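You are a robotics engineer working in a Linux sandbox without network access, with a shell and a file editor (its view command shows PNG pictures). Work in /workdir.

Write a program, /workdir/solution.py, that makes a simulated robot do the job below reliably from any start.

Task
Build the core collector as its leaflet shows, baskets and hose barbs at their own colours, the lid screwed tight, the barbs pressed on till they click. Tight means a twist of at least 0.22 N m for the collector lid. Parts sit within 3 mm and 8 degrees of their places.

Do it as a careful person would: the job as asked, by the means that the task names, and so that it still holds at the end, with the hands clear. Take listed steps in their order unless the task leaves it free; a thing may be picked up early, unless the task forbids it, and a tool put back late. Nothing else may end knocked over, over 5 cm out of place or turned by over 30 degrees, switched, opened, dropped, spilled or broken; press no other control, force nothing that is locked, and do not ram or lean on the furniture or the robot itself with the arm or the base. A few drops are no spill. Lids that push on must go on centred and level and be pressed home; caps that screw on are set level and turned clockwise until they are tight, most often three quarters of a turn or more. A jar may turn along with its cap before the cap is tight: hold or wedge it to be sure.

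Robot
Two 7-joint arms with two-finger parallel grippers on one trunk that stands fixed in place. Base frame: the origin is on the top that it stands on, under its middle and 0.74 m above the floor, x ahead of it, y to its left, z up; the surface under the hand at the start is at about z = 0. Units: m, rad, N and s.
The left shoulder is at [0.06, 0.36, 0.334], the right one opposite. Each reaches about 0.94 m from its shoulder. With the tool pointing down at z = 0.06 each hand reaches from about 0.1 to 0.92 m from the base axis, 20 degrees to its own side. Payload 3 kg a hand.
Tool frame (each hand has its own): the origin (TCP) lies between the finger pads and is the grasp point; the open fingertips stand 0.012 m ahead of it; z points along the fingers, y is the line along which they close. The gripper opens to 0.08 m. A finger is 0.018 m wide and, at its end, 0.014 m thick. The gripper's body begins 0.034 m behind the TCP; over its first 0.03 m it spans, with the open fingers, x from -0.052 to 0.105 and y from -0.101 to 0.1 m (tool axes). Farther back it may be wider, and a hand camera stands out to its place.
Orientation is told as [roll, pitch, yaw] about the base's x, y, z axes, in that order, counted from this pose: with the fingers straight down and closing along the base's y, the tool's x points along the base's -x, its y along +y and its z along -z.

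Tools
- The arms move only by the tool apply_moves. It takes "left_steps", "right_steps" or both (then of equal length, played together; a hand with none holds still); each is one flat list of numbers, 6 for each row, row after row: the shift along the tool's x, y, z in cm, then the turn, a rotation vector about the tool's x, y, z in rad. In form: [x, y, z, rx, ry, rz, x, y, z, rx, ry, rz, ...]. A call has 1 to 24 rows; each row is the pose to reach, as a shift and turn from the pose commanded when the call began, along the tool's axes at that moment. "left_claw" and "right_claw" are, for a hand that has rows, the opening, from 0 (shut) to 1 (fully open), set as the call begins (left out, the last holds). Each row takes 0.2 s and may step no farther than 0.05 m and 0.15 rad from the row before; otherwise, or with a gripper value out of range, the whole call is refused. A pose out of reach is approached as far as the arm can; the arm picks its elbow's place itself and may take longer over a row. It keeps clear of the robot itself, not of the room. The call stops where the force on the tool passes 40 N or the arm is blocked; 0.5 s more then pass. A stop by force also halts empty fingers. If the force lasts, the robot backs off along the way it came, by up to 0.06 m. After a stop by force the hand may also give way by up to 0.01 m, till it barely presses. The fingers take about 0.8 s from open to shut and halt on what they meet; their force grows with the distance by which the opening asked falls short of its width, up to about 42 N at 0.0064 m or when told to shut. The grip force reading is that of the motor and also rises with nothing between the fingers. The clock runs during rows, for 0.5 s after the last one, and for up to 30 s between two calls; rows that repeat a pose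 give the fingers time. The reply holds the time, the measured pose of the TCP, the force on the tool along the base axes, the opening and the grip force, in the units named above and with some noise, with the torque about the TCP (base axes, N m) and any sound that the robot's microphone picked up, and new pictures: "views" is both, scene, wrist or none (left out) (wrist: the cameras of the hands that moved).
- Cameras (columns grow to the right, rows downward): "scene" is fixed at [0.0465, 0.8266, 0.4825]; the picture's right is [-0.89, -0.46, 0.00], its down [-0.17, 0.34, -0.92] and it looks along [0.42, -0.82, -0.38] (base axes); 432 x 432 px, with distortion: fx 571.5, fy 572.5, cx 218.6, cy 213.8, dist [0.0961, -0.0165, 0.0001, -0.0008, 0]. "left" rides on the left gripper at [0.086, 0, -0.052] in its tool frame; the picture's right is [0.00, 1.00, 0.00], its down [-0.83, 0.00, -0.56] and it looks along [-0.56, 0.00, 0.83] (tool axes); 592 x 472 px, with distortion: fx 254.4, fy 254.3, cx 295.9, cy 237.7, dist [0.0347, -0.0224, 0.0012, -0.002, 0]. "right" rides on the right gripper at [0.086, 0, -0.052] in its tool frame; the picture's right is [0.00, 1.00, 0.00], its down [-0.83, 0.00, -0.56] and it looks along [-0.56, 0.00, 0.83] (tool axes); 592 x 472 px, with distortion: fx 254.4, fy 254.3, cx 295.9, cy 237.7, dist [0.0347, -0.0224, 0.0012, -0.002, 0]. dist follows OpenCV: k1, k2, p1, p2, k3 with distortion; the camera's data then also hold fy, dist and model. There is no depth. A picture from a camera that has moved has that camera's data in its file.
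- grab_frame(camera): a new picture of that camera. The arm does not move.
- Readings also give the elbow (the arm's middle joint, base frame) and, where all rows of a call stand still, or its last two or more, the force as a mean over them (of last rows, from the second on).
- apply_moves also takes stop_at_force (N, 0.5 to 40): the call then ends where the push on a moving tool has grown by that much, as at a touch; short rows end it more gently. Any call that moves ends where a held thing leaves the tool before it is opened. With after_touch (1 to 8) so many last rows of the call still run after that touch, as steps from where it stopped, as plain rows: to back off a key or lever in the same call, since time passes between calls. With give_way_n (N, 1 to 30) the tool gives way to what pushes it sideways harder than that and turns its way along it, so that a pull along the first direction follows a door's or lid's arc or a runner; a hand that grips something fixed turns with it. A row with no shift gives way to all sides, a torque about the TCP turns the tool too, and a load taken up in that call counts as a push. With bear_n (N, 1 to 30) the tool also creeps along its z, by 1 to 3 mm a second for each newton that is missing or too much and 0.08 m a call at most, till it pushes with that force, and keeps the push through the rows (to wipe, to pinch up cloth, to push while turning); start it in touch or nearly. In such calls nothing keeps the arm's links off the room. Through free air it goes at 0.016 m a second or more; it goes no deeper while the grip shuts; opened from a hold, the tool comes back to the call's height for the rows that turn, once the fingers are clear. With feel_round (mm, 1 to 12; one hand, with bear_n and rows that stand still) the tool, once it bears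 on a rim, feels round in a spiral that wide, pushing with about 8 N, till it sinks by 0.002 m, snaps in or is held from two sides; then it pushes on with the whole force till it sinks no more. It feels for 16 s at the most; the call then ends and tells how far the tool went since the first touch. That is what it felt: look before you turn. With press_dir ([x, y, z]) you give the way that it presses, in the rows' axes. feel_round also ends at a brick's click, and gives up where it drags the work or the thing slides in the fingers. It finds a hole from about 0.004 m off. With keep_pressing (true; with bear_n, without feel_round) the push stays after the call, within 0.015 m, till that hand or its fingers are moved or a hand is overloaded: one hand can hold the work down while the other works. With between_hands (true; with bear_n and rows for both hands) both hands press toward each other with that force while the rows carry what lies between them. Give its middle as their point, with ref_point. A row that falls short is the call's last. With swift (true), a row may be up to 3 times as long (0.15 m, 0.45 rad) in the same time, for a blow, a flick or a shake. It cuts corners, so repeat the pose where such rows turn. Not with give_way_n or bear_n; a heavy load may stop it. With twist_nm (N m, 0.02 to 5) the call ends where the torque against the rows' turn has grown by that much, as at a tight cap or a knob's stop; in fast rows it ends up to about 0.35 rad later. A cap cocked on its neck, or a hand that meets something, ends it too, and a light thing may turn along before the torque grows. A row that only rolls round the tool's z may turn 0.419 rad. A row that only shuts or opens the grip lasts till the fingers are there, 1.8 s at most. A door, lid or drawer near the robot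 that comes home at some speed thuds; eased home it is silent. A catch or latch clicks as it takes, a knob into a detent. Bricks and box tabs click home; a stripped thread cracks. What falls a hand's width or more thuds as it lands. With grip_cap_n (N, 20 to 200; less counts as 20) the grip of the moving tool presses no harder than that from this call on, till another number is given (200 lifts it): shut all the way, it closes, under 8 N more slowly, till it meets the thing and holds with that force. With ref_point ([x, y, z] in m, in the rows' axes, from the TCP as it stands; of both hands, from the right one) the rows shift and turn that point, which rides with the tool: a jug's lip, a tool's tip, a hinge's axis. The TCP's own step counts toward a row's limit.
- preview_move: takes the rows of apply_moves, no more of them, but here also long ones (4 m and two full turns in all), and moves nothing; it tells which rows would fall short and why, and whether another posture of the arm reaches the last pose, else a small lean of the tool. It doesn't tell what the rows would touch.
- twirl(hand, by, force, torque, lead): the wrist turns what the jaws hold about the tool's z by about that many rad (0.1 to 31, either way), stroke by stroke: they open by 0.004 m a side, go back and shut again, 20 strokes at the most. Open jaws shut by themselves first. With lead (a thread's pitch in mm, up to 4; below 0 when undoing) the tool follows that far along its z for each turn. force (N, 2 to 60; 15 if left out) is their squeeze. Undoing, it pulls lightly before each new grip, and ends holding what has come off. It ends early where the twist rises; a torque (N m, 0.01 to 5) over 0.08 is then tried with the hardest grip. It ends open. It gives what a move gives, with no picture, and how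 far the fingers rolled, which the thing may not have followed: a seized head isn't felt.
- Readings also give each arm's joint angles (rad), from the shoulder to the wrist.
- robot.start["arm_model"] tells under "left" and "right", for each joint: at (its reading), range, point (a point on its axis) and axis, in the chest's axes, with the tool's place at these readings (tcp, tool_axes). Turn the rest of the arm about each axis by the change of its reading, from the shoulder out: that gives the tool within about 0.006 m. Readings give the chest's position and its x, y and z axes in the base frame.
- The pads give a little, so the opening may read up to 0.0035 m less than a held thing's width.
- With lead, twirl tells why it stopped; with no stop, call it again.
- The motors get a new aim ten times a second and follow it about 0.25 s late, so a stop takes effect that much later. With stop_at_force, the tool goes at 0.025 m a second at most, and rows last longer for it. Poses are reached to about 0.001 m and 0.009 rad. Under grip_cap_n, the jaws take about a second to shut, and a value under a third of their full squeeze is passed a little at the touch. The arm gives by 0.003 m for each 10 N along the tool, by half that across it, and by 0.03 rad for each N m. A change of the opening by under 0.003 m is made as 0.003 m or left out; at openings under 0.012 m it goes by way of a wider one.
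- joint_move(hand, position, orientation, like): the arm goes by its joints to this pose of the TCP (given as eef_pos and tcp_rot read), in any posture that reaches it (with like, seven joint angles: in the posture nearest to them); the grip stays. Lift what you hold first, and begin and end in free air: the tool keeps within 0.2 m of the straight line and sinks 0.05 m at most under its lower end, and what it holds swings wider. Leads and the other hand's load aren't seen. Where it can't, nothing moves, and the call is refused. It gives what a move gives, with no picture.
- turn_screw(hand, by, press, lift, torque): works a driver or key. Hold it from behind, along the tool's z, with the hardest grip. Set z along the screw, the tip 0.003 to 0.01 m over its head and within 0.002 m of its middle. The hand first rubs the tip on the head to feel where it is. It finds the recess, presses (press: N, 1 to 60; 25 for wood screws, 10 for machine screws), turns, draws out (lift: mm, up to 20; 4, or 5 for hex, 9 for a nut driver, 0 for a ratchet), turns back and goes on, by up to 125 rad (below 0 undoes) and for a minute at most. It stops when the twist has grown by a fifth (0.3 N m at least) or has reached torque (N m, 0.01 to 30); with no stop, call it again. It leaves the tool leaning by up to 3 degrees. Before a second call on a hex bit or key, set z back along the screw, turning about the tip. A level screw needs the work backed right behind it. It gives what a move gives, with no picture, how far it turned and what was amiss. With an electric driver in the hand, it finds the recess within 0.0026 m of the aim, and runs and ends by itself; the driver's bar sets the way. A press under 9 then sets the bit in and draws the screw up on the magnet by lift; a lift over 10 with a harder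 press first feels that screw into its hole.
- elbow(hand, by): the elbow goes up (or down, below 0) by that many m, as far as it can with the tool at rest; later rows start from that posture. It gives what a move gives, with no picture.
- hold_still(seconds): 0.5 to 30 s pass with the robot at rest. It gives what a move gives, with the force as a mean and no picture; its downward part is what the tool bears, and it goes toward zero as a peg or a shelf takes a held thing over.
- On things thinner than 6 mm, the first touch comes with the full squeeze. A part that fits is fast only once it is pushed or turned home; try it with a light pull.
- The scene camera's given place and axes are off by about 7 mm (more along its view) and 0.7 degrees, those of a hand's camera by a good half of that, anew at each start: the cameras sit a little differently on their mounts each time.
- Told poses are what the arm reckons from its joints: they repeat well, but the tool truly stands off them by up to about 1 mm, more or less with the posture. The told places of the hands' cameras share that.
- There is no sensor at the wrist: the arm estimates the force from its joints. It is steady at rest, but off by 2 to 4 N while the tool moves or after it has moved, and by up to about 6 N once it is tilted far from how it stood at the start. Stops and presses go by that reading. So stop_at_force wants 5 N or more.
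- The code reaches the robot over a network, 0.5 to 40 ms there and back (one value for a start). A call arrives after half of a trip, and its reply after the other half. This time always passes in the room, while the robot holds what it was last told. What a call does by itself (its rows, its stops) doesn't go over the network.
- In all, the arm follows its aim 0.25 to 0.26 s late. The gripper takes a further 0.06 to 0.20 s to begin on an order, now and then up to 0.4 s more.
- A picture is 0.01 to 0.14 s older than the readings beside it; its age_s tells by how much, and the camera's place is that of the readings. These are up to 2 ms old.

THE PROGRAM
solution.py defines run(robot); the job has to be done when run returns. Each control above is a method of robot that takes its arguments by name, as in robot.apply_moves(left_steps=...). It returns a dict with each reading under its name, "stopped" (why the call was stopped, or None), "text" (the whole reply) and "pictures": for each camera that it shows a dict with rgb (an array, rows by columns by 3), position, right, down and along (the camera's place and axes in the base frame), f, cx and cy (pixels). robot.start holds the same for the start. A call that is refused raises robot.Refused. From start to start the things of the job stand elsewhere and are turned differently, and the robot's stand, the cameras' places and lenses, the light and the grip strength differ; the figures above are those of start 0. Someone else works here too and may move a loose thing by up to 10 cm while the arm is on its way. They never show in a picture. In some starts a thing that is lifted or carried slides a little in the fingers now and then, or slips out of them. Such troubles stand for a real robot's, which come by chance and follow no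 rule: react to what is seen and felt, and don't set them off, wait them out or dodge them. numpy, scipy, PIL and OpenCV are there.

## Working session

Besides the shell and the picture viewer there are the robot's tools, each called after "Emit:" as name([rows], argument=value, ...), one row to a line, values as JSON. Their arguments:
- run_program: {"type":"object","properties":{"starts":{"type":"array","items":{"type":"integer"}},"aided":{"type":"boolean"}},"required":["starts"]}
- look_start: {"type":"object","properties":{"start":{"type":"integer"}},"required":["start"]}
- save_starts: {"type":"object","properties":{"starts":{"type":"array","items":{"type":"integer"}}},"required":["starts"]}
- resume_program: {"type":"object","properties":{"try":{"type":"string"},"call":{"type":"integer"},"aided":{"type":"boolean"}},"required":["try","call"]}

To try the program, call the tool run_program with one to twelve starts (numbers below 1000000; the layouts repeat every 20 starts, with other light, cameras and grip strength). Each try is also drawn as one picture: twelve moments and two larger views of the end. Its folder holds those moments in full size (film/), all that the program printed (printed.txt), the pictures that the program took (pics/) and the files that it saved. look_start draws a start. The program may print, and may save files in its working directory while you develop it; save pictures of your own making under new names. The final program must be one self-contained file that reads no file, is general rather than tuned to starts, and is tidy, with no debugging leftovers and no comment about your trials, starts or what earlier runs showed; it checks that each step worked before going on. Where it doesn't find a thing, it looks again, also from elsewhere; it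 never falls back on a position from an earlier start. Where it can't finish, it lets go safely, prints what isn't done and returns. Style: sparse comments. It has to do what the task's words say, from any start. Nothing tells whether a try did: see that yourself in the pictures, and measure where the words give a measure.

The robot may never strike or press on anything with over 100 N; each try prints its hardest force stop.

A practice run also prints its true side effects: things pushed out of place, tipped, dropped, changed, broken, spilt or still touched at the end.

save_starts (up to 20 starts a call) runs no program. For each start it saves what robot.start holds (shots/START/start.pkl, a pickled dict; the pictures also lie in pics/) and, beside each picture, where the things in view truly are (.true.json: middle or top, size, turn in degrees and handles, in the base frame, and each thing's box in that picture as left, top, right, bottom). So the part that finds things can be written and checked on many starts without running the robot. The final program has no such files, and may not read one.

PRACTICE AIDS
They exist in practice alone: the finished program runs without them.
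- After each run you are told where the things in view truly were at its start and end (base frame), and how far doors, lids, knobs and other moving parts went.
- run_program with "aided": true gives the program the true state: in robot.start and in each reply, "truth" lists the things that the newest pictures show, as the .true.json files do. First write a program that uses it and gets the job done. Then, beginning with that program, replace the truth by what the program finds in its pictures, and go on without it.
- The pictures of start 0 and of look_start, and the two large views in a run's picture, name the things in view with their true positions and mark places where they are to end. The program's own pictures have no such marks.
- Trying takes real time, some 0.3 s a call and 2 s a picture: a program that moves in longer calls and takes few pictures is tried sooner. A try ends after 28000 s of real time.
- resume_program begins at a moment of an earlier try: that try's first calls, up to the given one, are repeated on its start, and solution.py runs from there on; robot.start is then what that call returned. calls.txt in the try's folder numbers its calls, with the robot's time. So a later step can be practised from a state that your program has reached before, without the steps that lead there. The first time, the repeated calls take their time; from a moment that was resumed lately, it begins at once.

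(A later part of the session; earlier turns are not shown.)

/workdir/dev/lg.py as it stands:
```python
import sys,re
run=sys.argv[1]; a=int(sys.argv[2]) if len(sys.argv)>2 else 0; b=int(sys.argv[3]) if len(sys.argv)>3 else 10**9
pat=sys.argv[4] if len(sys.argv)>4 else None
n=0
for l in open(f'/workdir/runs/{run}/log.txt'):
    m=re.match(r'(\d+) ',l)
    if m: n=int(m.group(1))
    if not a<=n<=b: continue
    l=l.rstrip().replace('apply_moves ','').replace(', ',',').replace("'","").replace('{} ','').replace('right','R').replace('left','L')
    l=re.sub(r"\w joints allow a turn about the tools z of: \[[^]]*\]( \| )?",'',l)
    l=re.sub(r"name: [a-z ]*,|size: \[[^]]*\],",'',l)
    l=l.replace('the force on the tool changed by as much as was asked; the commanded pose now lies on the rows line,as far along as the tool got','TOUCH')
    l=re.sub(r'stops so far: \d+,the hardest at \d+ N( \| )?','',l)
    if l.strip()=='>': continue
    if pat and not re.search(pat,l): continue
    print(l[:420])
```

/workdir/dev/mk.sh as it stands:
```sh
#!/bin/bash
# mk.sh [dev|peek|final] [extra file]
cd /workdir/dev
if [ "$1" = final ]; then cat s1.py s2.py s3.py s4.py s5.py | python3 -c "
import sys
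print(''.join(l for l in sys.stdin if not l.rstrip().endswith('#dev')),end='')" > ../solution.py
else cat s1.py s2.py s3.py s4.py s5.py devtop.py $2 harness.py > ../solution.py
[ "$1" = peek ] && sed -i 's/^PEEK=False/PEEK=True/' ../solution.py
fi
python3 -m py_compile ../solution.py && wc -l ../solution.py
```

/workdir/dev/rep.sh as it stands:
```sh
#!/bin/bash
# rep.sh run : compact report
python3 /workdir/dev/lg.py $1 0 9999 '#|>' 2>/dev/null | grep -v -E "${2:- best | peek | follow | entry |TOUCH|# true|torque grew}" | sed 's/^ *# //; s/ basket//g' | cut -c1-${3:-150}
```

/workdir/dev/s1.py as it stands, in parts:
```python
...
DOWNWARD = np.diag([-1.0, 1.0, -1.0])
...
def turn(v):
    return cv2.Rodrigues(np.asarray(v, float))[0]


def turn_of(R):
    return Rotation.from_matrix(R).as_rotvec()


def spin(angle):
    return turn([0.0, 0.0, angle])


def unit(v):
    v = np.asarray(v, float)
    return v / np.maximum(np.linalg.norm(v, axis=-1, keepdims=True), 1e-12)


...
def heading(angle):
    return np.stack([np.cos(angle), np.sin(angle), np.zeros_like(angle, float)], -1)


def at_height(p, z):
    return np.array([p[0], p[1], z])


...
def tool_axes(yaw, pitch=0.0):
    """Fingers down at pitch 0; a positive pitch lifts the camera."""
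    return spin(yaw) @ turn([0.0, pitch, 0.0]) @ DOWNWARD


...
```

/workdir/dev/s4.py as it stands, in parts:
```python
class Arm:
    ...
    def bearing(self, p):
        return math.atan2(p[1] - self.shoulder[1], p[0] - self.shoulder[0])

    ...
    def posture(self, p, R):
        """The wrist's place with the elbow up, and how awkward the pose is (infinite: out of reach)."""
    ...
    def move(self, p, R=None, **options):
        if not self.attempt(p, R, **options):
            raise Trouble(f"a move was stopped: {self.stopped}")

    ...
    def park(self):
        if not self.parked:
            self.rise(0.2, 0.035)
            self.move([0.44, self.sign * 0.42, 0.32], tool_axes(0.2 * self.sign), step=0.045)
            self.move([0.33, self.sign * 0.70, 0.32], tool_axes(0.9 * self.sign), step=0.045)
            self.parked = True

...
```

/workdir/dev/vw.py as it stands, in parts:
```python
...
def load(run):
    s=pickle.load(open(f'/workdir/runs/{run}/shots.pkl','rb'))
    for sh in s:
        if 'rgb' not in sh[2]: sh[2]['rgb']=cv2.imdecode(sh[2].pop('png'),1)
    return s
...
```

Emit:
run_program(starts=[3,4], aided=true)

```text
start 3: the program ran to its end; ended at 695 s after 523 calls; force stops 0; side effects: none; picture: runs/016_start3/film.png
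truly, at the start (base frame, m): sieve disc middle [0.259, 0.178, 0.019], turned -66.0 degrees; basket carousel middle [0.415, 0.215, 0.02], turned -55.0 degrees; red core basket middle [0.39, -0.02, 0.031], turned -90.0 degrees; orange core basket middle [0.39, 0.1, 0.031], turned -90.0 degrees; yellow core basket middle [0.433, -0.105, 0.031], turned 97.0 degrees; green core basket middle [0.39, 0.06, 0.031], turned -90.0 degrees; blue core basket middle [0.39, -0.06, 0.031], turned -90.0 degrees; purple core basket middle [0.39, 0.02, 0.031], turned -90.0 degrees; seal ring middle [0.27, -0.168, 0.012], turned -102.0 degrees; collector lid middle [0.425, -0.205, 0.035], turned -90.0 degrees; vacuum hose barb middle [0.45, 0.03, 0.025], turned -90.0 degrees; probe hose barb middle [0.45, -0.03, 0.025], turned -90.0 degrees; core collector leaflet middle [0.62, 0.0, 0.133], turned -90.0 degrees; grey sorting bin middle [0.6, -0.395, 0.028], turned -90.0 degrees; yellow sorting bin middle [0.6, 0.395, 0.028], turned -90.0 degrees; teal sorting bin middle [0.6, -0.55, 0.028], turned -90.0 degrees
truly, at the end (base frame, m): sieve disc middle [0.269, -0.001, 0.031], turned -66.0 degrees; basket carousel middle [0.27, -0.001, 0.054], turned -89.0 degrees; red core basket middle [0.271, -0.037, 0.047], turned -90.0 degrees; orange core basket middle [0.301, -0.018, 0.047], turned -90.0 degrees; yellow core basket middle [0.301, 0.017, 0.047], turned 67.0 degrees; green core basket middle [0.269, 0.036, 0.047], turned -88.0 degrees; blue core basket middle [0.238, 0.016, 0.047], turned -90.0 degrees; purple core basket middle [0.239, -0.02, 0.047], turned -133.0 degrees; seal ring middle [0.27, 0.0, 0.042], turned -103.0 degrees; collector lid middle [0.27, 0.0, 0.073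], turned -120.0 degrees; vacuum hose barb middle [0.247, -0.04, 0.099], turned -91.0 degrees; probe hose barb middle [0.293, 0.039, 0.099], turned -91.0 degrees; collector cup middle [0.27, 0.0, 0.038], turned -90.0 degrees; core collector board middle [0.345, 0.0, 0.009], turned -90.0 degrees; core collector leaflet middle [0.62, 0.0, 0.133], turned -90.0 degrees; blue sorting bin middle [0.6, 0.55, 0.028], turned -90.0 degrees
The collector is built.

start 4: the program ran to its end; ended at 68 s after 31 calls; force stops 0; side effects: none; picture: runs/016_start4/film.png
truly, at the start (base frame, m): sieve disc middle [0.184, 0.257, 0.019], turned -179.0 degrees; basket carousel middle [0.415, 0.215, 0.02], turned -55.0 degrees; red core basket middle [0.39, -0.02, 0.031], turned -90.0 degrees; orange core basket middle [0.431, 0.113, 0.031], turned -54.0 degrees; yellow core basket middle [0.337, -0.105, 0.031], turned -106.0 degrees; green core basket middle [0.39, 0.06, 0.031], turned -90.0 degrees; blue core basket middle [0.39, -0.06, 0.031], turned -90.0 degrees; purple core basket middle [0.39, 0.02, 0.031], turned -90.0 degrees; seal ring middle [0.265, -0.205, 0.012], turned -90.0 degrees; collector lid middle [0.425, -0.205, 0.035], turned -90.0 degrees; vacuum hose barb middle [0.45, 0.03, 0.025], turned -90.0 degrees; probe hose barb middle [0.453, -0.005, 0.017], turned -43.0 degrees; core collector leaflet middle [0.62, 0.0, 0.133], turned -90.0 degrees; yellow sorting bin middle [0.6, 0.395, 0.028], turned -90.0 degrees; grey sorting bin middle [0.6, -0.395, 0.028], turned -90.0 degrees; core collector board middle [0.345, 0.0, 0.009], turned -90.0 degrees
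truly, at the end (base frame, m): sieve disc middle [0.184, 0.257, 0.019], turned -179.0 degrees; basket carousel middle [0.415, 0.215, 0.02], turned -55.0 degrees; red core basket middle [0.39, -0.02, 0.031], turned -90.0 degrees; orange core basket middle [0.431, 0.113, 0.031], turned -54.0 degrees; yellow core basket middle [0.337, -0.105, 0.031], turned -106.0 degrees; green core basket middle [0.39, 0.06, 0.031], turned -90.0 degrees; blue core basket middle [0.39, -0.06, 0.031], turned -90.0 degrees; purple core basket middle [0.39, 0.02, 0.031], turned -90.0 degrees; seal ring middle [0.265, -0.205, 0.012], turned -90.0 degrees; collector lid middle [0.425, -0.205, 0.035], turned -90.0 degrees; vacuum hose barb middle [0.45, 0.03, 0.025], turned -90.0 degrees; probe hose barb middle [0.453, -0.005, 0.017], turned -43.0 degrees; collector cup middle [0.27, 0.0, 0.038], turned -90.0 degrees; core collector board middle [0.345, 0.0, 0.009], turned -90.0 degrees
sieve: a pose is out of reach.
Stopped: a pose is out of reach.
Traceback (most recent call last):
  File "solution.py", line 1403, in run
    _inner(tap)
    ~~~~~~^^^^^
  File "solution.py", line 1336, in run
    job.arm.attempt(at_height(job.arm.p, max(job.arm.p[2], 0.25)))
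    ~~~~~~~~~~~~~~~^^^^^^^^^^^^^^^^^^^^^^^^^^^^^^^^^^^^^^^^^^^^^^^
  File "solution.py", line 777, in attempt
    raise Trouble("a pose is out of reach")
<run_path>.Trouble: a pose is out of reach
```

```bash
cd /workdir/dev; ./rep.sh 016_start3 | grep -v -E '^sits (yel|ora|red|pur|blue\(|green\()|^plan' | cut -c1-120; python3 lg.py 016_start4 24 40 | grep -v best | cut -c1-260
```

```text
calib L cup(269.6,0.7,8.0 t0 |e -0.4,0.7,0.0 T0 Y0) [1.8,2.7,-5.2,2.4,5.9,1.2] 1.0
calib R cup(269.5,0.3,8.0 t0 |e -0.5,0.3,0.0 T0 Y0) [1.4,-1.1,2.6,4.3,7.2,-8.0] 1.0
hold sieve(309.3,23.7,88.0 t0 |e 1.4,1.7,-0.0 T0) [0.8,0.8] 0.85 [-1.2,0.1,0.1]
hold sieve(269.6,-0.3,77.8 t0 |e 0.6,0.8,-0.2 T0) [0.82,0.82] 0.85 [0.0,-0.0,-0.1]
sunk sieve(270.0,0.7,19.7 t0 |e 0.9,0.7,-0.3 T0) [1.5,4.5,-1.1]
hold carousel(269.8,44.8,88.7 t0 y0 |e -0.2,0.7,0.2 T0 Y0) [1.0,1.0] 0.68 [0.3,-0.1,-0.6]
hold carousel(269.1,1.2,77.4 t0 y0 |e 0.1,0.2,-0.1 T0 Y0) [1.0,1.0] 0.68 [-0.0,-0.0,0.0]
sunk carousel(269.5,0.6,42.4 t0 y0 |e -0.5,0.7,-0.1 T0 Y0) [-0.7,-1.6,2.3]
sits carousel(269.5,0.7,42.1 t0 y0 |e -0.5,0.7,-0.4 T0 Y0) [-0.1,0.4,0.1] 1.0 0.97
hold yellow(302.1,19.0,85.7 t1 |e 0.6,0.8,-0.3 T0) [1.0,1.0] 0.61 [-0.9,-0.4,0.3]
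hold yellow(299.7,18.3,56.4 t1 |e -0.3,0.7,-0.6 T1) [1.0,1.0] 0.51 [0.8,-0.2,-0.2]
sunk yellow(300.5,18.8,23.8 t0 |e -0.6,0.8,-0.2 T0) [-2.0,0.4,3.9]
hold orange(300.8,-16.3,85.9 t1 |e -0.2,0.4,-0.1 T0) [0.94,0.99] 0.61 [-0.8,-0.2,0.1]
hold orange(300.3,-17.1,57.0 t1 |e -0.5,0.6,0.0 T1) [0.95,1.0] 0.51 [-0.1,0.1,-0.1]
sunk orange(300.0,-16.4,23.8 t0 |e 0.0,0.5,-0.2 T2) [0.0,-1.8,2.3]
hold red(270.0,-34.4,85.2 t1 |e -0.3,0.4,-0.8 T1) [0.99,0.97] 0.62 [-0.6,-0.4,0.4]
hold red(269.3,-35.3,57.4 t1 |e 0.1,0.4,-0.6 T0) [0.98,0.98] 0.53 [-0.2,0.0,-0.0]
sunk red(268.7,-35.8,23.6 t0 |e -0.2,0.4,-0.4 T2) [-1.6,-1.2,2.3]
hold purple(238.3,-17.9,85.5 t5 |e 1.2,0.7,-0.6 T1) [0.89,0.99] 0.61 [-0.2,-0.3,0.8]
hold purple(238.7,-17.9,56.4 t1 |e 1.4,1.2,-1.6 T5) [0.94,0.92] 0.55 [-0.7,-0.1,0.4]
sunk purple(239.0,-16.9,23.4 t0 |e 1.9,1.1,-1.6 T5) [2.4,1.4,1.4]
hold blue(238.4,19.0,85.6 t1 |e -0.6,0.7,-1.4 T0) [0.91,0.91] 0.61 [-0.6,-0.7,0.6]
hold blue(237.6,18.3,57.4 t1 |e -0.3,0.8,-0.6 T1) [1.0,1.0] 0.53 [0.4,0.4,-0.1]
sunk blue(237.2,18.4,23.5 t0 |e -0.6,1.4,-0.5 T0) [0.4,-0.3,-0.2]
hold green(268.9,37.1,85.6 t1 |e -0.2,0.7,-0.4 T0) [0.93,0.91] 0.63 [-0.7,0.2,0.6]
hold green(266.4,34.5,56.4 t9 |e 0.0,2.6,-0.9 T1) [0.67,0.77] 0.54 [1.6,0.9,0.3]
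sunk green(268.5,37.8,24.1 t1 |e -0.5,2.6,-0.9 T8) [-1.9,6.1,0.5]
hold ring(230.9,20.4,85.0 t1 |e -1.1,1.5,-0.0 T0) [0.94,0.91] 0.58 [0.6,0.6,0.3]
hold ring(269.8,0.9,64.2 t0 |e -1.2,0.9,-0.8 T0) [0.94,0.95] 0.53 [0.2,-0.1,-0.0]
sunk ring(269.3,1.5,53.9 t0 |e -0.7,1.5,-0.1 T1) [0.1,-0.5,-0.4]
sits ring(269.5,0.8,37.4 t1 |e -0.6,0.8,-0.6 T0) [-0.1,0.3,-0.6] 0.97 0.45
hold lid(240.4,-34.0,84.9 t1 y157 |e -1.0,-0.8,-1.1 T0 Y156) [0.54,0.5] 0.54 [-0.8,0.8,1.0]
hold lid(268.4,0.4,64.5 t0 y156 |e -0.5,-0.5,-0.5 T1 Y155) [0.6,0.61] 0.53 [0.2,-0.4,-0.3]
sunk lid(268.7,-0.2,50.0 t0 y156 |e -1.3,-0.2,-1.0 T0 Y156) [-3.4,-1.0,-3.9]
stroke 214 True 0 [-1.5,0.8,0.1]
stroke 394 True 0 [3.9,1.1,1.7]
stroke 523 True 0 [0.3,5.9,-0.7]
stroke 547 False 1 [-2.3,1.6,0.1]
stroke 549 False 2 [-1.3,-0.5,-1.9]
sits lid(268.7,0.2,46.2 t1 y-29 |e -0.9,0.8,0.2 T0 Y-29) [-0.2,0.1,0.2] 0.65 0.85
hold green barb(292.1,41.3,111.3 t3 |e 0.5,0.9,-0.2 T0) [0.86,0.89] 0.35 [-1.1,0.2,0.7]
hold green barb(290.4,39.3,102.4 t1 |e -0.8,0.5,-0.1 T3) [0.89,0.9] 0.32 [1.0,-0.3,-0.3]
sunk green barb(291.9,40.5,83.3 t0 |e -1.1,0.5,-0.2 T3) [0.1,-0.1,0.0]
pressed green barb(291.9,39.9,81.8 t0 |e -0.2,-0.1,-0.7 T1) [-0.3,-0.1,-0.3] True
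sits green barb(291.8,40.1,81.9 t0 |e -0.3,0.1,-0.6 T0) [0.5,-0.4,-0.1] 0.91 0.31
hold blue barb(247.7,-39.4,111.0 t2 |e 0.0,0.3,-0.5 T0) [0.84,0.84] 0.35 [-1.0,-0.2,0.5]
hold blue barb(244.3,-41.2,103.3 t1 |e -0.3,-0.1,0.8 T2) [0.8,0.82] 0.36 [1.8,0.2,-0.8]
sunk blue barb(246.2,-38.7,93.0 t0 |e -0.7,-0.6,0.5 T1) [-1.2,-0.6,-1.7]
sunk blue barb(247.6,-39.6,92.6 t0 |e -0.4,-0.6,0.1 T2) [-0.5,-0.5,0.1]
sunk blue barb(246.9,-39.0,92.7 t0 |e -1.1,0.1,0.2 T2) [0.2,-0.4,-1.5]
sunk blue barb(246.0,-38.4,93.2 t0 |e -0.9,-0.4,0.7 T2) [-1.2,-0.5,-1.9]
sunk blue barb(245.8,-40.2,92.6 t0 |e -1.1,-0.2,0.1 T2) [-0.2,-0.7,-0.5]
sunk blue barb(246.4,-40.4,83.4 t0 |e -0.5,-0.4,-0.1 T2) [0.9,-0.2,0.1]
pressed blue barb(246.5,-40.3,82.0 t0 |e -0.5,-0.4,-0.5 T0) [0.2,0.1,0.4] True
sits blue barb(246.4,-39.5,82.6 t3 |e -0.5,-0.3,0.1 T0) [0.9,-0.9,0.6] 0.91 0.26
stroke 5 False 1 [0.3,0.6,-1.0]
stroke 5 False 2 [0.8,1.7,0.1]
24 t46.8 R rows1 {views: wrist} p[0.2748,0.0195,0.1405] r[0.002,0.002,1.34] F[-1.5,-0.1,-2.4] M[-0.04,-0.38,-0.12] w0.0801 g0.1 q[0.6,0.0,0.4,2.6,-0.0,0.5,-0.3]
24 picture 8 R
25 t49.9 R rows12 p[0.2502,0.0052,0.1395] r[-0.004,0.0,2.848] F[-0.6,-1.3,-1.6] M[0.2,-0.24,0.02] w0.0801 g0.0 q[0.6,-0.0,0.5,2.7,0.0,0.5,-1.8]
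26 t50.6 R rows1 {views: wrist} p[0.2502,0.0053,0.1396] r[-0.004,0.0,2.846] F[-0.6,-1.0,-1.5] M[0.17,-0.24,0.02] w0.0801 g0.1 q[0.6,-0.0,0.5,2.7,0.0,0.5,-1.8]
26 picture 9 R
   # calib R cup(270.1,-0.5,8.0 t0 |e 0.1,-0.5,0.0 T0 Y0) [-1.0,-1.0,3.5,1.7,-0.2,-2.9] 0.999
   # plan sieve(183.4,256.6,8.0 t0 |e -0.6,-0.4,0.0 T0) R 1.5 [0.0,0.0,19.5] 0.04 goal [270.1,-0.5,20.0]
27 t63.1 R rows1 p[0.2501,0.0048,0.1498] r[-0.004,0.0,2.848] F[0.0,1.1,-2.2] M[0.03,-0.07,-0.16] w0.0801 g0.1 q[0.6,-0.1,0.5,2.7,0.1,0.5,-1.8]
28 t65.0 R rows8 {R_claw: 0.5} p[0.1944,0.2167,0.149] r[0.005,-0.002,-2.971] F[0.2,0.7,-0.1] M[-0.07,-0.04,-0.03] w0.04 g0.1 q[0.9,0.4,0.5,2.0,-0.3,0.7,-1.8]
      > R hand out of reach,approached as far as the arm can: row 7 (row 7: the arm would meet the other arm; short by 0.01 m and 0.017 rad) | 
   # TROUBLE sieve a pose is out of reach
29 t66.1 R rows2 {R_claw: 0.575} p[0.1946,0.2164,0.1491] r[0.003,-0.002,-2.971] F[0.2,0.3,-0.4] M[-0.06,-0.07,0.01] w0.046 g0.2 q[0.9,0.4,0.5,2.1,-0.3,0.7,-1.8]
30 t67.0 R rows2 p[0.1947,0.2167,0.1554] r[0.003,-0.002,-2.971] F[0.1,0.7,-0.8] M[-0.14,-0.02,-0.14] w0.046 g0.1 q[0.9,0.4,0.5,2.1,-0.3,0.7,-1.8]
      > R hand out of reach,approached as far as the arm can: row 2 (row 2: the arm would meet the other arm; short by 0.005 m and 0.0 rad) | 
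31 t67.8 R rows3 p[0.1946,0.2167,0.1552] r[0.003,-0.002,-2.971] F[0.1,0.8,-0.8] M[-0.15,-0.02,-0.14] w0.046 g0.0 q[0.9,0.4,0.5,2.1,-0.3,0.7,-1.8]
      > R hand out of reach,approached as far as the arm can: row 1 (row 1: the arm would meet the other arm; short by 0.032 m and 0.0 rad) | 
Traceback (most recent call last):
  File "solution.py",line 1403,in run
    _inner(tap)
    ~~~~~~^^^^^
  File "solution.py",line 1336,in run
    job.arm.attempt(at_height(job.arm.p,max(job.arm.p[2],0.25)))
    ~~~~~~~~~~~~~~~^^^^^^^^^^^^^^^^^^^^^^^^^^^^^^^^^^^^^^^^^^^^^^^
  File "solution.py",line 777,in attempt
    raise Trouble("a pose is out of reach")
<run_path>.Trouble: a pose is out of reach
```

```bash
cd /workdir/dev; cat lay.py; cat > lay2.py <<'EOF'
import json,glob,math
for k in range(20):
    T={}
    for f in glob.glob(f'/workdir/shots/{k}/pics/*.true.json'):
        j=json.load(open(f)); j=j if isinstance(j,list) else j.get('things',j)
        for t in j: T[t['name']]=t
    o=[]
    for n,t in T.items():
        if any(w in n for w in('bin','leaflet','board')): continue
        c=t.get('centre') or t.get('middle')
        d=min(math.hypot(c[0]-.06,c[1]-s*.36) for s in(1,-1))
        if d<.30: o.append(f"{n.replace('core ','')} ({c[0]:.2f},{c[1]:.2f}) {d:.2f}")
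    print(k,'; '.join(o))
EOF
python3 lay2.py; cat e10.py; grep -h -A3 preview ../runs/*/log.txt | head -20 | cut -c1-400
```

```text
import json,glob,numpy as np
ab={'sieve disc':'sv','basket carousel':'ca','seal ring':'rg','collector lid':'ld','vacuum hose barb':'Bb','probe hose barb':'Gb','collector cup':'cup'}
for k in range(20):
    T={}
    for f in glob.glob(f'shots/{k}/pics/*.true.json'):
        for t in json.load(open(f))['things']: T[t['name']]=t
    s=f'{k:2d} '
    for n,t in sorted(T.items()):
        a=ab.get(n) or (n[0] if 'core basket' in n else None)
        if not a: continue
        c=t['centre']
        if 'core basket' in n and t['yaw']==-90 and t['tilt']==0: continue
        s+=f"{a}({c[0]*100:.0f},{c[1]*100:.0f}"+(f",t{t['tilt']:.0f}" if t['tilt'] else '')+(f",y{t['yaw']:.0f}" if a in('ca',) else '')+') '
    print(s)
0 sieve disc (0.26,0.17) 0.27; seal ring (0.27,-0.20) 0.26
1 sieve disc (0.24,0.15) 0.28; seal ring (0.27,-0.20) 0.26
2 sieve disc (0.24,0.22) 0.23; seal ring (0.27,-0.20) 0.26
3 sieve disc (0.26,0.18) 0.27; seal ring (0.27,-0.17) 0.28
4 sieve disc (0.18,0.26) 0.16; seal ring (0.27,-0.20) 0.26
5 sieve disc (0.24,0.28) 0.20; seal ring (0.27,-0.15) 0.29
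6 sieve disc (0.23,0.21) 0.23
7 sieve disc (0.17,0.23) 0.17; seal ring (0.21,-0.20) 0.22
8 sieve disc (0.18,0.16) 0.23; seal ring (0.27,-0.30) 0.21
9 sieve disc (0.26,0.24) 0.23
10 sieve disc (0.25,0.20) 0.25; seal ring (0.23,-0.24) 0.20
11 sieve disc (0.26,0.33) 0.20; orange basket (0.28,0.17) 0.29; seal ring (0.27,-0.15) 0.29
12 sieve disc (0.24,0.23) 0.23
13 sieve disc (0.29,0.20) 0.27; seal ring (0.25,-0.32) 0.20
14 sieve disc (0.27,0.21) 0.25; seal ring (0.27,-0.20) 0.26
15 sieve disc (0.22,0.26) 0.18; seal ring (0.27,-0.20) 0.26
16 sieve disc (0.25,0.26) 0.21; seal ring (0.26,-0.17) 0.27
17 sieve disc (0.27,0.41) 0.22
18 sieve disc (0.26,0.26) 0.22
19 sieve disc (0.28,0.25) 0.24; seal ring (0.27,-0.20) 0.26


def run(robot):
    L, R = Arm(robot, "left"), Arm(robot, "right")
    a = R
    spot = np.array([0.27, 0.19, 0.008])
    yaw = a.bearing(spot)
    a.move(at_height(spot, 0.17), tool_axes(yaw), opening=0.03)
    for deg in (0, 40, 50, 60, 70, -20, -30, -40):
        a.move(at_height(spot, 0.08), tool_axes(yaw, math.radians(deg)), rest=1)
        a.move(at_height(spot, 0.06 if abs(deg - 20) > 45 else 0.04), step=0.005, stop_at_force=8)
        a.move(at_height(spot, 0.015), step=0.001, stop_at_force=6)
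        a.move(a.aim_p - [0, 0, 0.001], rest=2)
        robot.note(deg, a.p, a.force, a.moment, a.q)
        robot.tag = str(deg); robot.grab_frame(camera="scene"); robot.grab_frame(camera="right")
        a.move(at_height(spot, 0.08), step=0.01)
```

```bash
cd /workdir/dev; cat > e11.py <<'EOF'


def run(robot):
    import pickle
    L, R = Arm(robot, "left"), Arm(robot, "right")
    out = []
    def probe(a, poses, label):
        rows = [float(v) for p, S in poses for v in (*(100 * (p - a.p) @ a.R), *turn_of(a.R.T @ S))]
        r = robot.preview_move(**{a.side + "_steps": rows})
        out.append((label, r["text"]))
    L.park()
    R.move([0.32, 0.05, 0.15], tool_axes(0.9))
    for d in (0.13, 0.16, 0.19, 0.22, 0.25):
        for ang in (-1.1, -0.7, -0.3, 0.2):
            p = np.array([0.06, 0.36, 0]) + d * heading(ang)
            for pitch in (0, -0.34):
                for rel in (0, 1.57):
                    S = spin(R.bearing(p)) @ turn([0, pitch, 0]) @ spin(rel) @ DOWNWARD
                    mid = (at_height(p + 0.1 * unit(at_height(R.p - p, 0)), 0.1), S)
                    probe(R, [mid, (at_height(p, 0.03), S), (at_height(p, 0.09), S), (at_height(p, 0.15), S)], ("far", d, ang, pitch, rel))
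    R.move([0.36, -0.2, 0.15], tool_axes(0.6))
    for d in (0.13, 0.16, 0.19, 0.22, 0.25, 0.28):
        for ang in (0.7, -0.2):
            p = np.array([0.06, -0.36, 0]) + d * heading(ang)
            for pitch in (0, 0.17, 0.34, 0.6):
                for rel in (0, 1.57):
                    S = spin(R.bearing(p)) @ turn([0, pitch, 0]) @ spin(rel) @ DOWNWARD
                    mid = (at_height(p + 0.1 * heading(ang), 0.1), S)
                    probe(R, [mid, (at_height(p, 0.03), S), (at_height(p, 0.09), S), (at_height(p, 0.15), S)],
                          ("own", d, ang, pitch, rel, [round(R.posture(at_height(p, z), S)[1], 1) for z in (0.03, 0.09, 0.15)]))
    pickle.dump(out, open("probe.pkl", "wb"))
EOF
./mk.sh dev e11.py
```

```text
1441 ../solution.py
```

Emit:
run_program(starts=[4])

```text
start 4: the program ran to its end; ended at 9 s after 180 calls; force stops 0; side effects: none; picture: runs/017_start4/film.png
truly, at the start (base frame, m): sieve disc middle [0.184, 0.257, 0.019], turned -179.0 degrees; basket carousel middle [0.415, 0.215, 0.02], turned -55.0 degrees; red core basket middle [0.39, -0.02, 0.031], turned -90.0 degrees; orange core basket middle [0.431, 0.113, 0.031], turned -54.0 degrees; yellow core basket middle [0.337, -0.105, 0.031], turned -106.0 degrees; green core basket middle [0.39, 0.06, 0.031], turned -90.0 degrees; blue core basket middle [0.39, -0.06, 0.031], turned -90.0 degrees; purple core basket middle [0.39, 0.02, 0.031], turned -90.0 degrees; seal ring middle [0.265, -0.205, 0.012], turned -90.0 degrees; collector lid middle [0.425, -0.205, 0.035], turned -90.0 degrees; vacuum hose barb middle [0.45, 0.03, 0.025], turned -90.0 degrees; probe hose barb middle [0.453, -0.005, 0.017], turned -43.0 degrees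; core collector leaflet middle [0.62, 0.0, 0.133], turned -90.0 degrees; yellow sorting bin middle [0.6, 0.395, 0.028], turned -90.0 degrees; grey sorting bin middle [0.6, -0.395, 0.028], turned -90.0 degrees; core collector board middle [0.345, 0.0, 0.009], turned -90.0 degrees
truly, at the end (base frame, m): sieve disc middle [0.184, 0.257, 0.019], turned -179.0 degrees; basket carousel middle [0.415, 0.215, 0.02], turned -55.0 degrees; red core basket middle [0.39, -0.02, 0.031], turned -90.0 degrees; orange core basket middle [0.431, 0.113, 0.031], turned -54.0 degrees; yellow core basket middle [0.337, -0.105, 0.031], turned -106.0 degrees; green core basket middle [0.39, 0.06, 0.031], turned -90.0 degrees; blue core basket middle [0.39, -0.06, 0.031], turned -90.0 degrees; purple core basket middle [0.39, 0.02, 0.031], turned -90.0 degrees; seal ring middle [0.265, -0.205, 0.012], turned -90.0 degrees; collector lid middle [0.425, -0.205, 0.035], turned -90.0 degrees; vacuum hose barb middle [0.45, 0.03, 0.025], turned -90.0 degrees; probe hose barb middle [0.453, -0.005, 0.017], turned -43.0 degrees; core collector board middle [0.345, 0.0, 0.009], turned -90.0 degrees; collector cup middle [0.27, 0.0, 0.038], turned -90.0 degrees; core collector leaflet middle [0.62, 0.0, 0.133], turned -90.0 degrees; grey sorting bin middle [0.6, -0.395, 0.028], turned -90.0 degrees
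```

```bash
cd /workdir/dev; python3 - <<'EOF'
import pickle,re
o=pickle.load(open('../runs/017_start4/probe.pkl','rb'))
print(o[0][1][:900]); print(o[-1][1][:600]); print(o[80][1][:900])
for l,t in o:
    rows=re.findall(r'row (\d+): ([^;]*); short by ([\d.]+)',t)
    if rows or l[0]=='own' and max(l[5])>3: print(l,[(a,b[:22],c) for a,b,c in rows])
EOF
```

```text
right hand would fall short: row 2, 3, 4 (row 2: the arm would meet the other arm; short by 0.071 m and 0.0 rad; no clear posture reaches the last pose from here; it does with the tool turned by [0.401, 0.332, 0.0] rad about the base axes)
every row is in reach
right hand would fall short: row 1, 2, 3, 4 (row 1: joint 4 at its end (1 is at the shoulder); short by 0.035 m and 0.017 rad; no clear posture reaches the last pose from here)
('far', 0.13, -1.1, 0, 0) [('2', 'the arm would meet the', '0.071')]
('far', 0.13, -1.1, 0, 1.57) [('2', 'the arm would meet the', '0.072')]
('far', 0.13, -1.1, -0.34, 0) [('2', 'the arm would meet the', '0.017')]
('far', 0.13, -1.1, -0.34, 1.57) [('2', 'the arm would meet the', '0.053')]
('far', 0.13, -0.7, 0, 0) [('2', 'the arm would meet the', '0.07')]
('far', 0.13, -0.7, 0, 1.57) [('2', 'the arm would meet the', '0.057')]
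('far', 0.13, -0.7, -0.34, 0) [('2', 'the arm would meet the', '0.05')]
('far', 0.13, -0.7, -0.34, 1.57) [('2', 'the arm would meet the', '0.024')]
('far', 0.13, -0.3, 0, 0) [('2', 'the arm would meet the', '0.104')]
('far', 0.13, -0.3, 0, 1.57) [('2', 'the arm would meet the', '0.047')]
('far', 0.13, -0.3, -0.34, 0) [('2', 'the arm would meet the', '0.089')]
('far', 0.13, -0.3, -0.34, 1.57) [('2', 'the arm would meet the', '0.039')]
('far', 0.13, 0.2, 0, 0) [('1', 'the arm would meet the', '0.036')]
('far', 0.13, 0.2, 0, 1.57) [('2', 'the arm would meet the', '0.092')]
('far', 0.13, 0.2, -0.34, 0) [('1', 'the arm would meet the', '0.028')]
('far', 0.13, 0.2, -0.34, 1.57) [('2', 'the arm would meet the', '0.08')]
('far', 0.16, -1.1, 0, 0) [('2', 'the arm would meet the', '0.019')]
('far', 0.16, -1.1, 0, 1.57) [('2', 'the arm would meet the', '0.034')]
('far', 0.16, -1.1, -0.34, 1.57) [('2', 'the arm would meet the', '0.018')]
('far', 0.16, -0.7, 0, 0) [('2', 'the arm would meet the', '0.039')]
('far', 0.16, -0.7, 0, 1.57) [('3', 'the arm would meet the', '0.051')]
('far', 0.16, -0.7, -0.34, 0) [('2', 'the arm would meet the', '0.022')]
('far', 0.16, -0.3, 0, 0) [('2', 'the arm would meet the', '0.073')]
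('far', 0.16, -0.3, 0, 1.57) [('4', 'the arm would meet the', '0.06')]
('far', 0.16, -0.3, -0.34, 0) [('2', 'the arm would meet the', '0.062')]
('far', 0.16, -0.3, -0.34, 1.57) [('4', 'the arm would meet the', '0.014')]
('far', 0.16, 0.2, 0, 0) [('1', 'the arm would meet the', '0.018')]
('far', 0.16, 0.2, 0, 1.57) [('3', 'the arm would meet the', '0.055')]
('far', 0.16, 0.2, -0.34, 0) [('1', 'the arm would meet the', '0.01')]
('far', 0.16, 0.2, -0.34, 1.57) [('2', 'the arm would meet the', '0.018')]
('far', 0.19, -1.1, 0, 0) [('3', 'the arm would meet the', '0.014')]
('far', 0.19, -1.1, 0, 1.57) [('3', 'the arm would meet the', '0.015')]
('far', 0.19, -0.7, 0, 0) [('2', 'the arm would meet the', '0.009')]
('far', 0.19, -0.3, 0, 0) [('2', 'the arm would meet the', '0.033')]
('far', 0.19, -0.3, -0.34, 0) [('2', 'the arm would meet the', '0.027')]
('far', 0.19, 0.2, 0, 0) [('2', 'the arm would meet the', '0.092')]
('far', 0.19, 0.2, 0, 1.57) [('3', 'the arm would meet the', '0.05')]
('far', 0.19, 0.2, -0.34, 0) [('2', 'the arm would meet the', '0.094')]
('far', 0.19, 0.2, -0.34, 1.57) [('4', 'the arm would meet the', '0.01')]
('far', 0.22, 0.2, 0, 0) [('4', 'the arm would meet the', '0.06')]
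('far', 0.22, 0.2, 0, 1.57) [('4', 'the arm would meet the', '0.06')]
('far', 0.25, 0.2, 0, 0) [('2', 'the arm is stretched', '0.008')]
('far', 0.25, 0.2, 0, 1.57) [('2', 'the arm is stretched', '0.008')]
('own', 0.13, 0.7, 0, 0, [inf, inf, inf]) [('1', 'joint 4 at its end (1 ', '0.035')]
('own', 0.13, 0.7, 0, 1.57, [inf, inf, inf]) [('1', 'joint 4 at its end (1 ', '0.035')]
('own', 0.13, 0.7, 0.17, 0, [inf, inf, inf]) [('2', 'joint 4 at its end (1 ', '0.11')]
('own', 0.13, 0.7, 0.17, 1.57, [inf, inf, inf]) [('2', 'joint 4 at its end (1 ', '0.11')]
('own', 0.13, 0.7, 0.34, 0, [inf, inf, inf]) [('2', 'joint 4 at its end (1 ', '0.061')]
('own', 0.13, 0.7, 0.34, 1.57, [inf, inf, inf]) [('2', 'the arm would meet the', '0.067')]
('own', 0.13, 0.7, 0.6, 0, [inf, inf, inf]) [('2', 'joint 4 at its end (1 ', '0.034')]
('own', 0.13, 0.7, 0.6, 1.57, [inf, inf, inf]) [('2', 'the arm would meet the', '0.041')]
('own', 0.13, -0.2, 0, 0, [inf, inf, inf]) [('1', 'the arm would meet the', '0.098')]
('own', 0.13, -0.2, 0, 1.57, [inf, inf, inf]) [('1', 'the arm would meet the', '0.098')]
('own', 0.13, -0.2, 0.17, 0, [inf, inf, inf]) [('2', 'the arm would meet the', '0.115')]
('own', 0.13, -0.2, 0.17, 1.57, [inf, inf, inf]) [('2', 'the arm would meet the', '0.115')]
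('own', 0.13, -0.2, 0.34, 0, [inf, inf, inf]) [('2', 'joint 4 at its end (1 ', '0.061')]
('own', 0.13, -0.2, 0.34, 1.57, [inf, inf, inf]) [('2', 'joint 4 at its end (1 ', '0.061')]
('own', 0.13, -0.2, 0.6, 0, [inf, inf, inf]) [('2', 'joint 4 at its end (1 ', '0.032')]
('own', 0.13, -0.2, 0.6, 1.57, [inf, inf, inf]) [('2', 'joint 4 at its end (1 ', '0.035')]
('own', 0.16, 0.7, 0, 0, [inf, inf, inf]) [('2', 'joint 4 at its end (1 ', '0.117')]
('own', 0.16, 0.7, 0, 1.57, [inf, inf, inf]) [('2', 'joint 4 at its end (1 ', '0.117')]
('own', 0.16, 0.7, 0.17, 0, [inf, inf, inf]) [('2', 'joint 4 at its end (1 ', '0.067')]
('own', 0.16, 0.7, 0.17, 1.57, [inf, inf, inf]) [('2', 'joint 4 at its end (1 ', '0.067')]
('own', 0.16, 0.7, 0.34, 0, [inf, inf, inf]) [('2', 'the arm would meet the', '0.029')]
('own', 0.16, 0.7, 0.34, 1.57, [inf, inf, inf]) [('2', 'the arm would meet the', '0.031')]
('own', 0.16, 0.7, 0.6, 0, [inf, inf, inf]) []
('own', 0.16, 0.7, 0.6, 1.57, [inf, inf, inf]) [('2', 'the arm would meet the', '0.004')]
('own', 0.16, -0.2, 0, 0, [inf, inf, inf]) [('2', 'joint 4 at its end (1 ', '0.113')]
('own', 0.16, -0.2, 0, 1.57, [inf, inf, inf]) [('2', 'joint 4 at its end (1 ', '0.113')]
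('own', 0.16, -0.2, 0.17, 0, [inf, inf, inf]) [('2', 'joint 4 at its end (1 ', '0.068')]
('own', 0.16, -0.2, 0.17, 1.57, [inf, inf, inf]) [('2', 'joint 4 at its end (1 ', '0.068')]
('own', 0.16, -0.2, 0.34, 0, [inf, inf, inf]) [('2', 'the arm would meet the', '0.024')]
('own', 0.16, -0.2, 0.34, 1.57, [inf, inf, inf]) [('2', 'the arm would meet the', '0.025')]
('own', 0.16, -0.2, 0.6, 0, [inf, inf, inf]) []
('own', 0.16, -0.2, 0.6, 1.57, [inf, inf, inf]) []
('own', 0.19, 0.7, 0, 0, [inf, inf, inf]) [('2', 'joint 4 at its end (1 ', '0.061')]
('own', 0.19, 0.7, 0, 1.57, [inf, inf, inf]) [('2', 'joint 4 at its end (1 ', '0.061')]
('own', 0.19, 0.7, 0.17, 0, [inf, inf, inf]) [('2', 'the arm would meet the', '0.013')]
('own', 0.19, 0.7, 0.17, 1.57, [inf, inf, inf]) [('2', 'joint 4 at its end (1 ', '0.008')]
('own', 0.19, 0.7, 0.34, 0, [inf, inf, inf]) []
('own', 0.19, 0.7, 0.34, 1.57, [inf, inf, inf]) []
('own', 0.19, -0.2, 0, 0, [inf, inf, inf]) [('2', 'joint 4 at its end (1 ', '0.059')]
('own', 0.19, -0.2, 0, 1.57, [inf, inf, inf]) [('2', 'joint 4 at its end (1 ', '0.059')]
('own', 0.19, -0.2, 0.17, 0, [inf, inf, inf]) [('2', 'joint 4 at its end (1 ', '0.006')]
('own', 0.19, -0.2, 0.17, 1.57, [inf, inf, inf]) [('2', 'joint 4 at its end (1 ', '0.006')]
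('own', 0.19, -0.2, 0.34, 0, [inf, inf, inf]) [('4', 'the arm would meet the', '0.035')]
('own', 0.19, -0.2, 0.34, 1.57, [inf, inf, inf]) [('4', 'the arm would meet the', '0.035')]
('own', 0.22, 0.7, 0, 0, [inf, inf, inf]) [('3', 'joint 4 at its end (1 ', '0.041')]
('own', 0.22, 0.7, 0, 1.57, [inf, inf, inf]) [('3', 'joint 4 at its end (1 ', '0.041')]
('own', 0.22, 0.7, 0.17, 0, [inf, inf, inf]) []
('own', 0.22, 0.7, 0.17, 1.57, [inf, inf, inf]) []
('own', 0.22, 0.7, 0.34, 0, [inf, inf, inf]) []
('own', 0.22, 0.7, 0.34, 1.57, [inf, inf, inf]) []
('own', 0.22, -0.2, 0, 0, [inf, inf, inf]) [('3', 'joint 4 at its end (1 ', '0.041')]
('own', 0.22, -0.2, 0, 1.57, [inf, inf, inf]) [('3', 'joint 4 at its end (1 ', '0.041')]
('own', 0.22, -0.2, 0.17, 0, [inf, inf, inf]) [('3', 'the arm would meet the', '0.005')]
('own', 0.22, -0.2, 0.17, 1.57, [inf, inf, inf]) [('3', 'the arm would meet the', '0.005')]
('own', 0.22, -0.2, 0.34, 0, [inf, inf, inf]) []
('own', 0.22, -0.2, 0.34, 1.57, [inf, inf, inf]) []
('own', 0.25, 0.7, 0, 0, [inf, inf, inf]) [('3', 'joint 4 at its end (1 ', '0.006')]
('own', 0.25, 0.7, 0, 1.57, [inf, inf, inf]) [('3', 'joint 4 at its end (1 ', '0.006')]
('own', 0.25, 0.7, 0.17, 0, [inf, inf, inf]) []
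('own', 0.25, 0.7, 0.17, 1.57, [inf, inf, inf]) []
('own', 0.25, -0.2, 0, 0, [inf, inf, inf]) [('3', 'joint 4 at its end (1 ', '0.006')]
('own', 0.25, -0.2, 0, 1.57, [inf, inf, inf]) [('3', 'joint 4 at its end (1 ', '0.003')]
('own', 0.25, -0.2, 0.17, 0, [inf, inf, inf]) []
('own', 0.25, -0.2, 0.17, 1.57, [inf, inf, inf]) []
('own', 0.28, 0.7, 0, 0, [inf, inf, inf]) []
('own', 0.28, 0.7, 0, 1.57, [inf, inf, inf]) []
('own', 0.28, 0.7, 0.17, 0, [np.float64(2.1), inf, inf]) []
('own', 0.28, 0.7, 0.17, 1.57, [np.float64(2.1), inf, inf]) []
('own', 0.28, -0.2, 0, 0, [inf, inf, inf]) []
('own', 0.28, -0.2, 0, 1.57, [inf, inf, inf]) []
('own', 0.28, -0.2, 0.17, 0, [np.float64(2.1), inf, inf]) []
('own', 0.28, -0.2, 0.17, 1.57, [np.float64(2.1), inf, inf]) []
```

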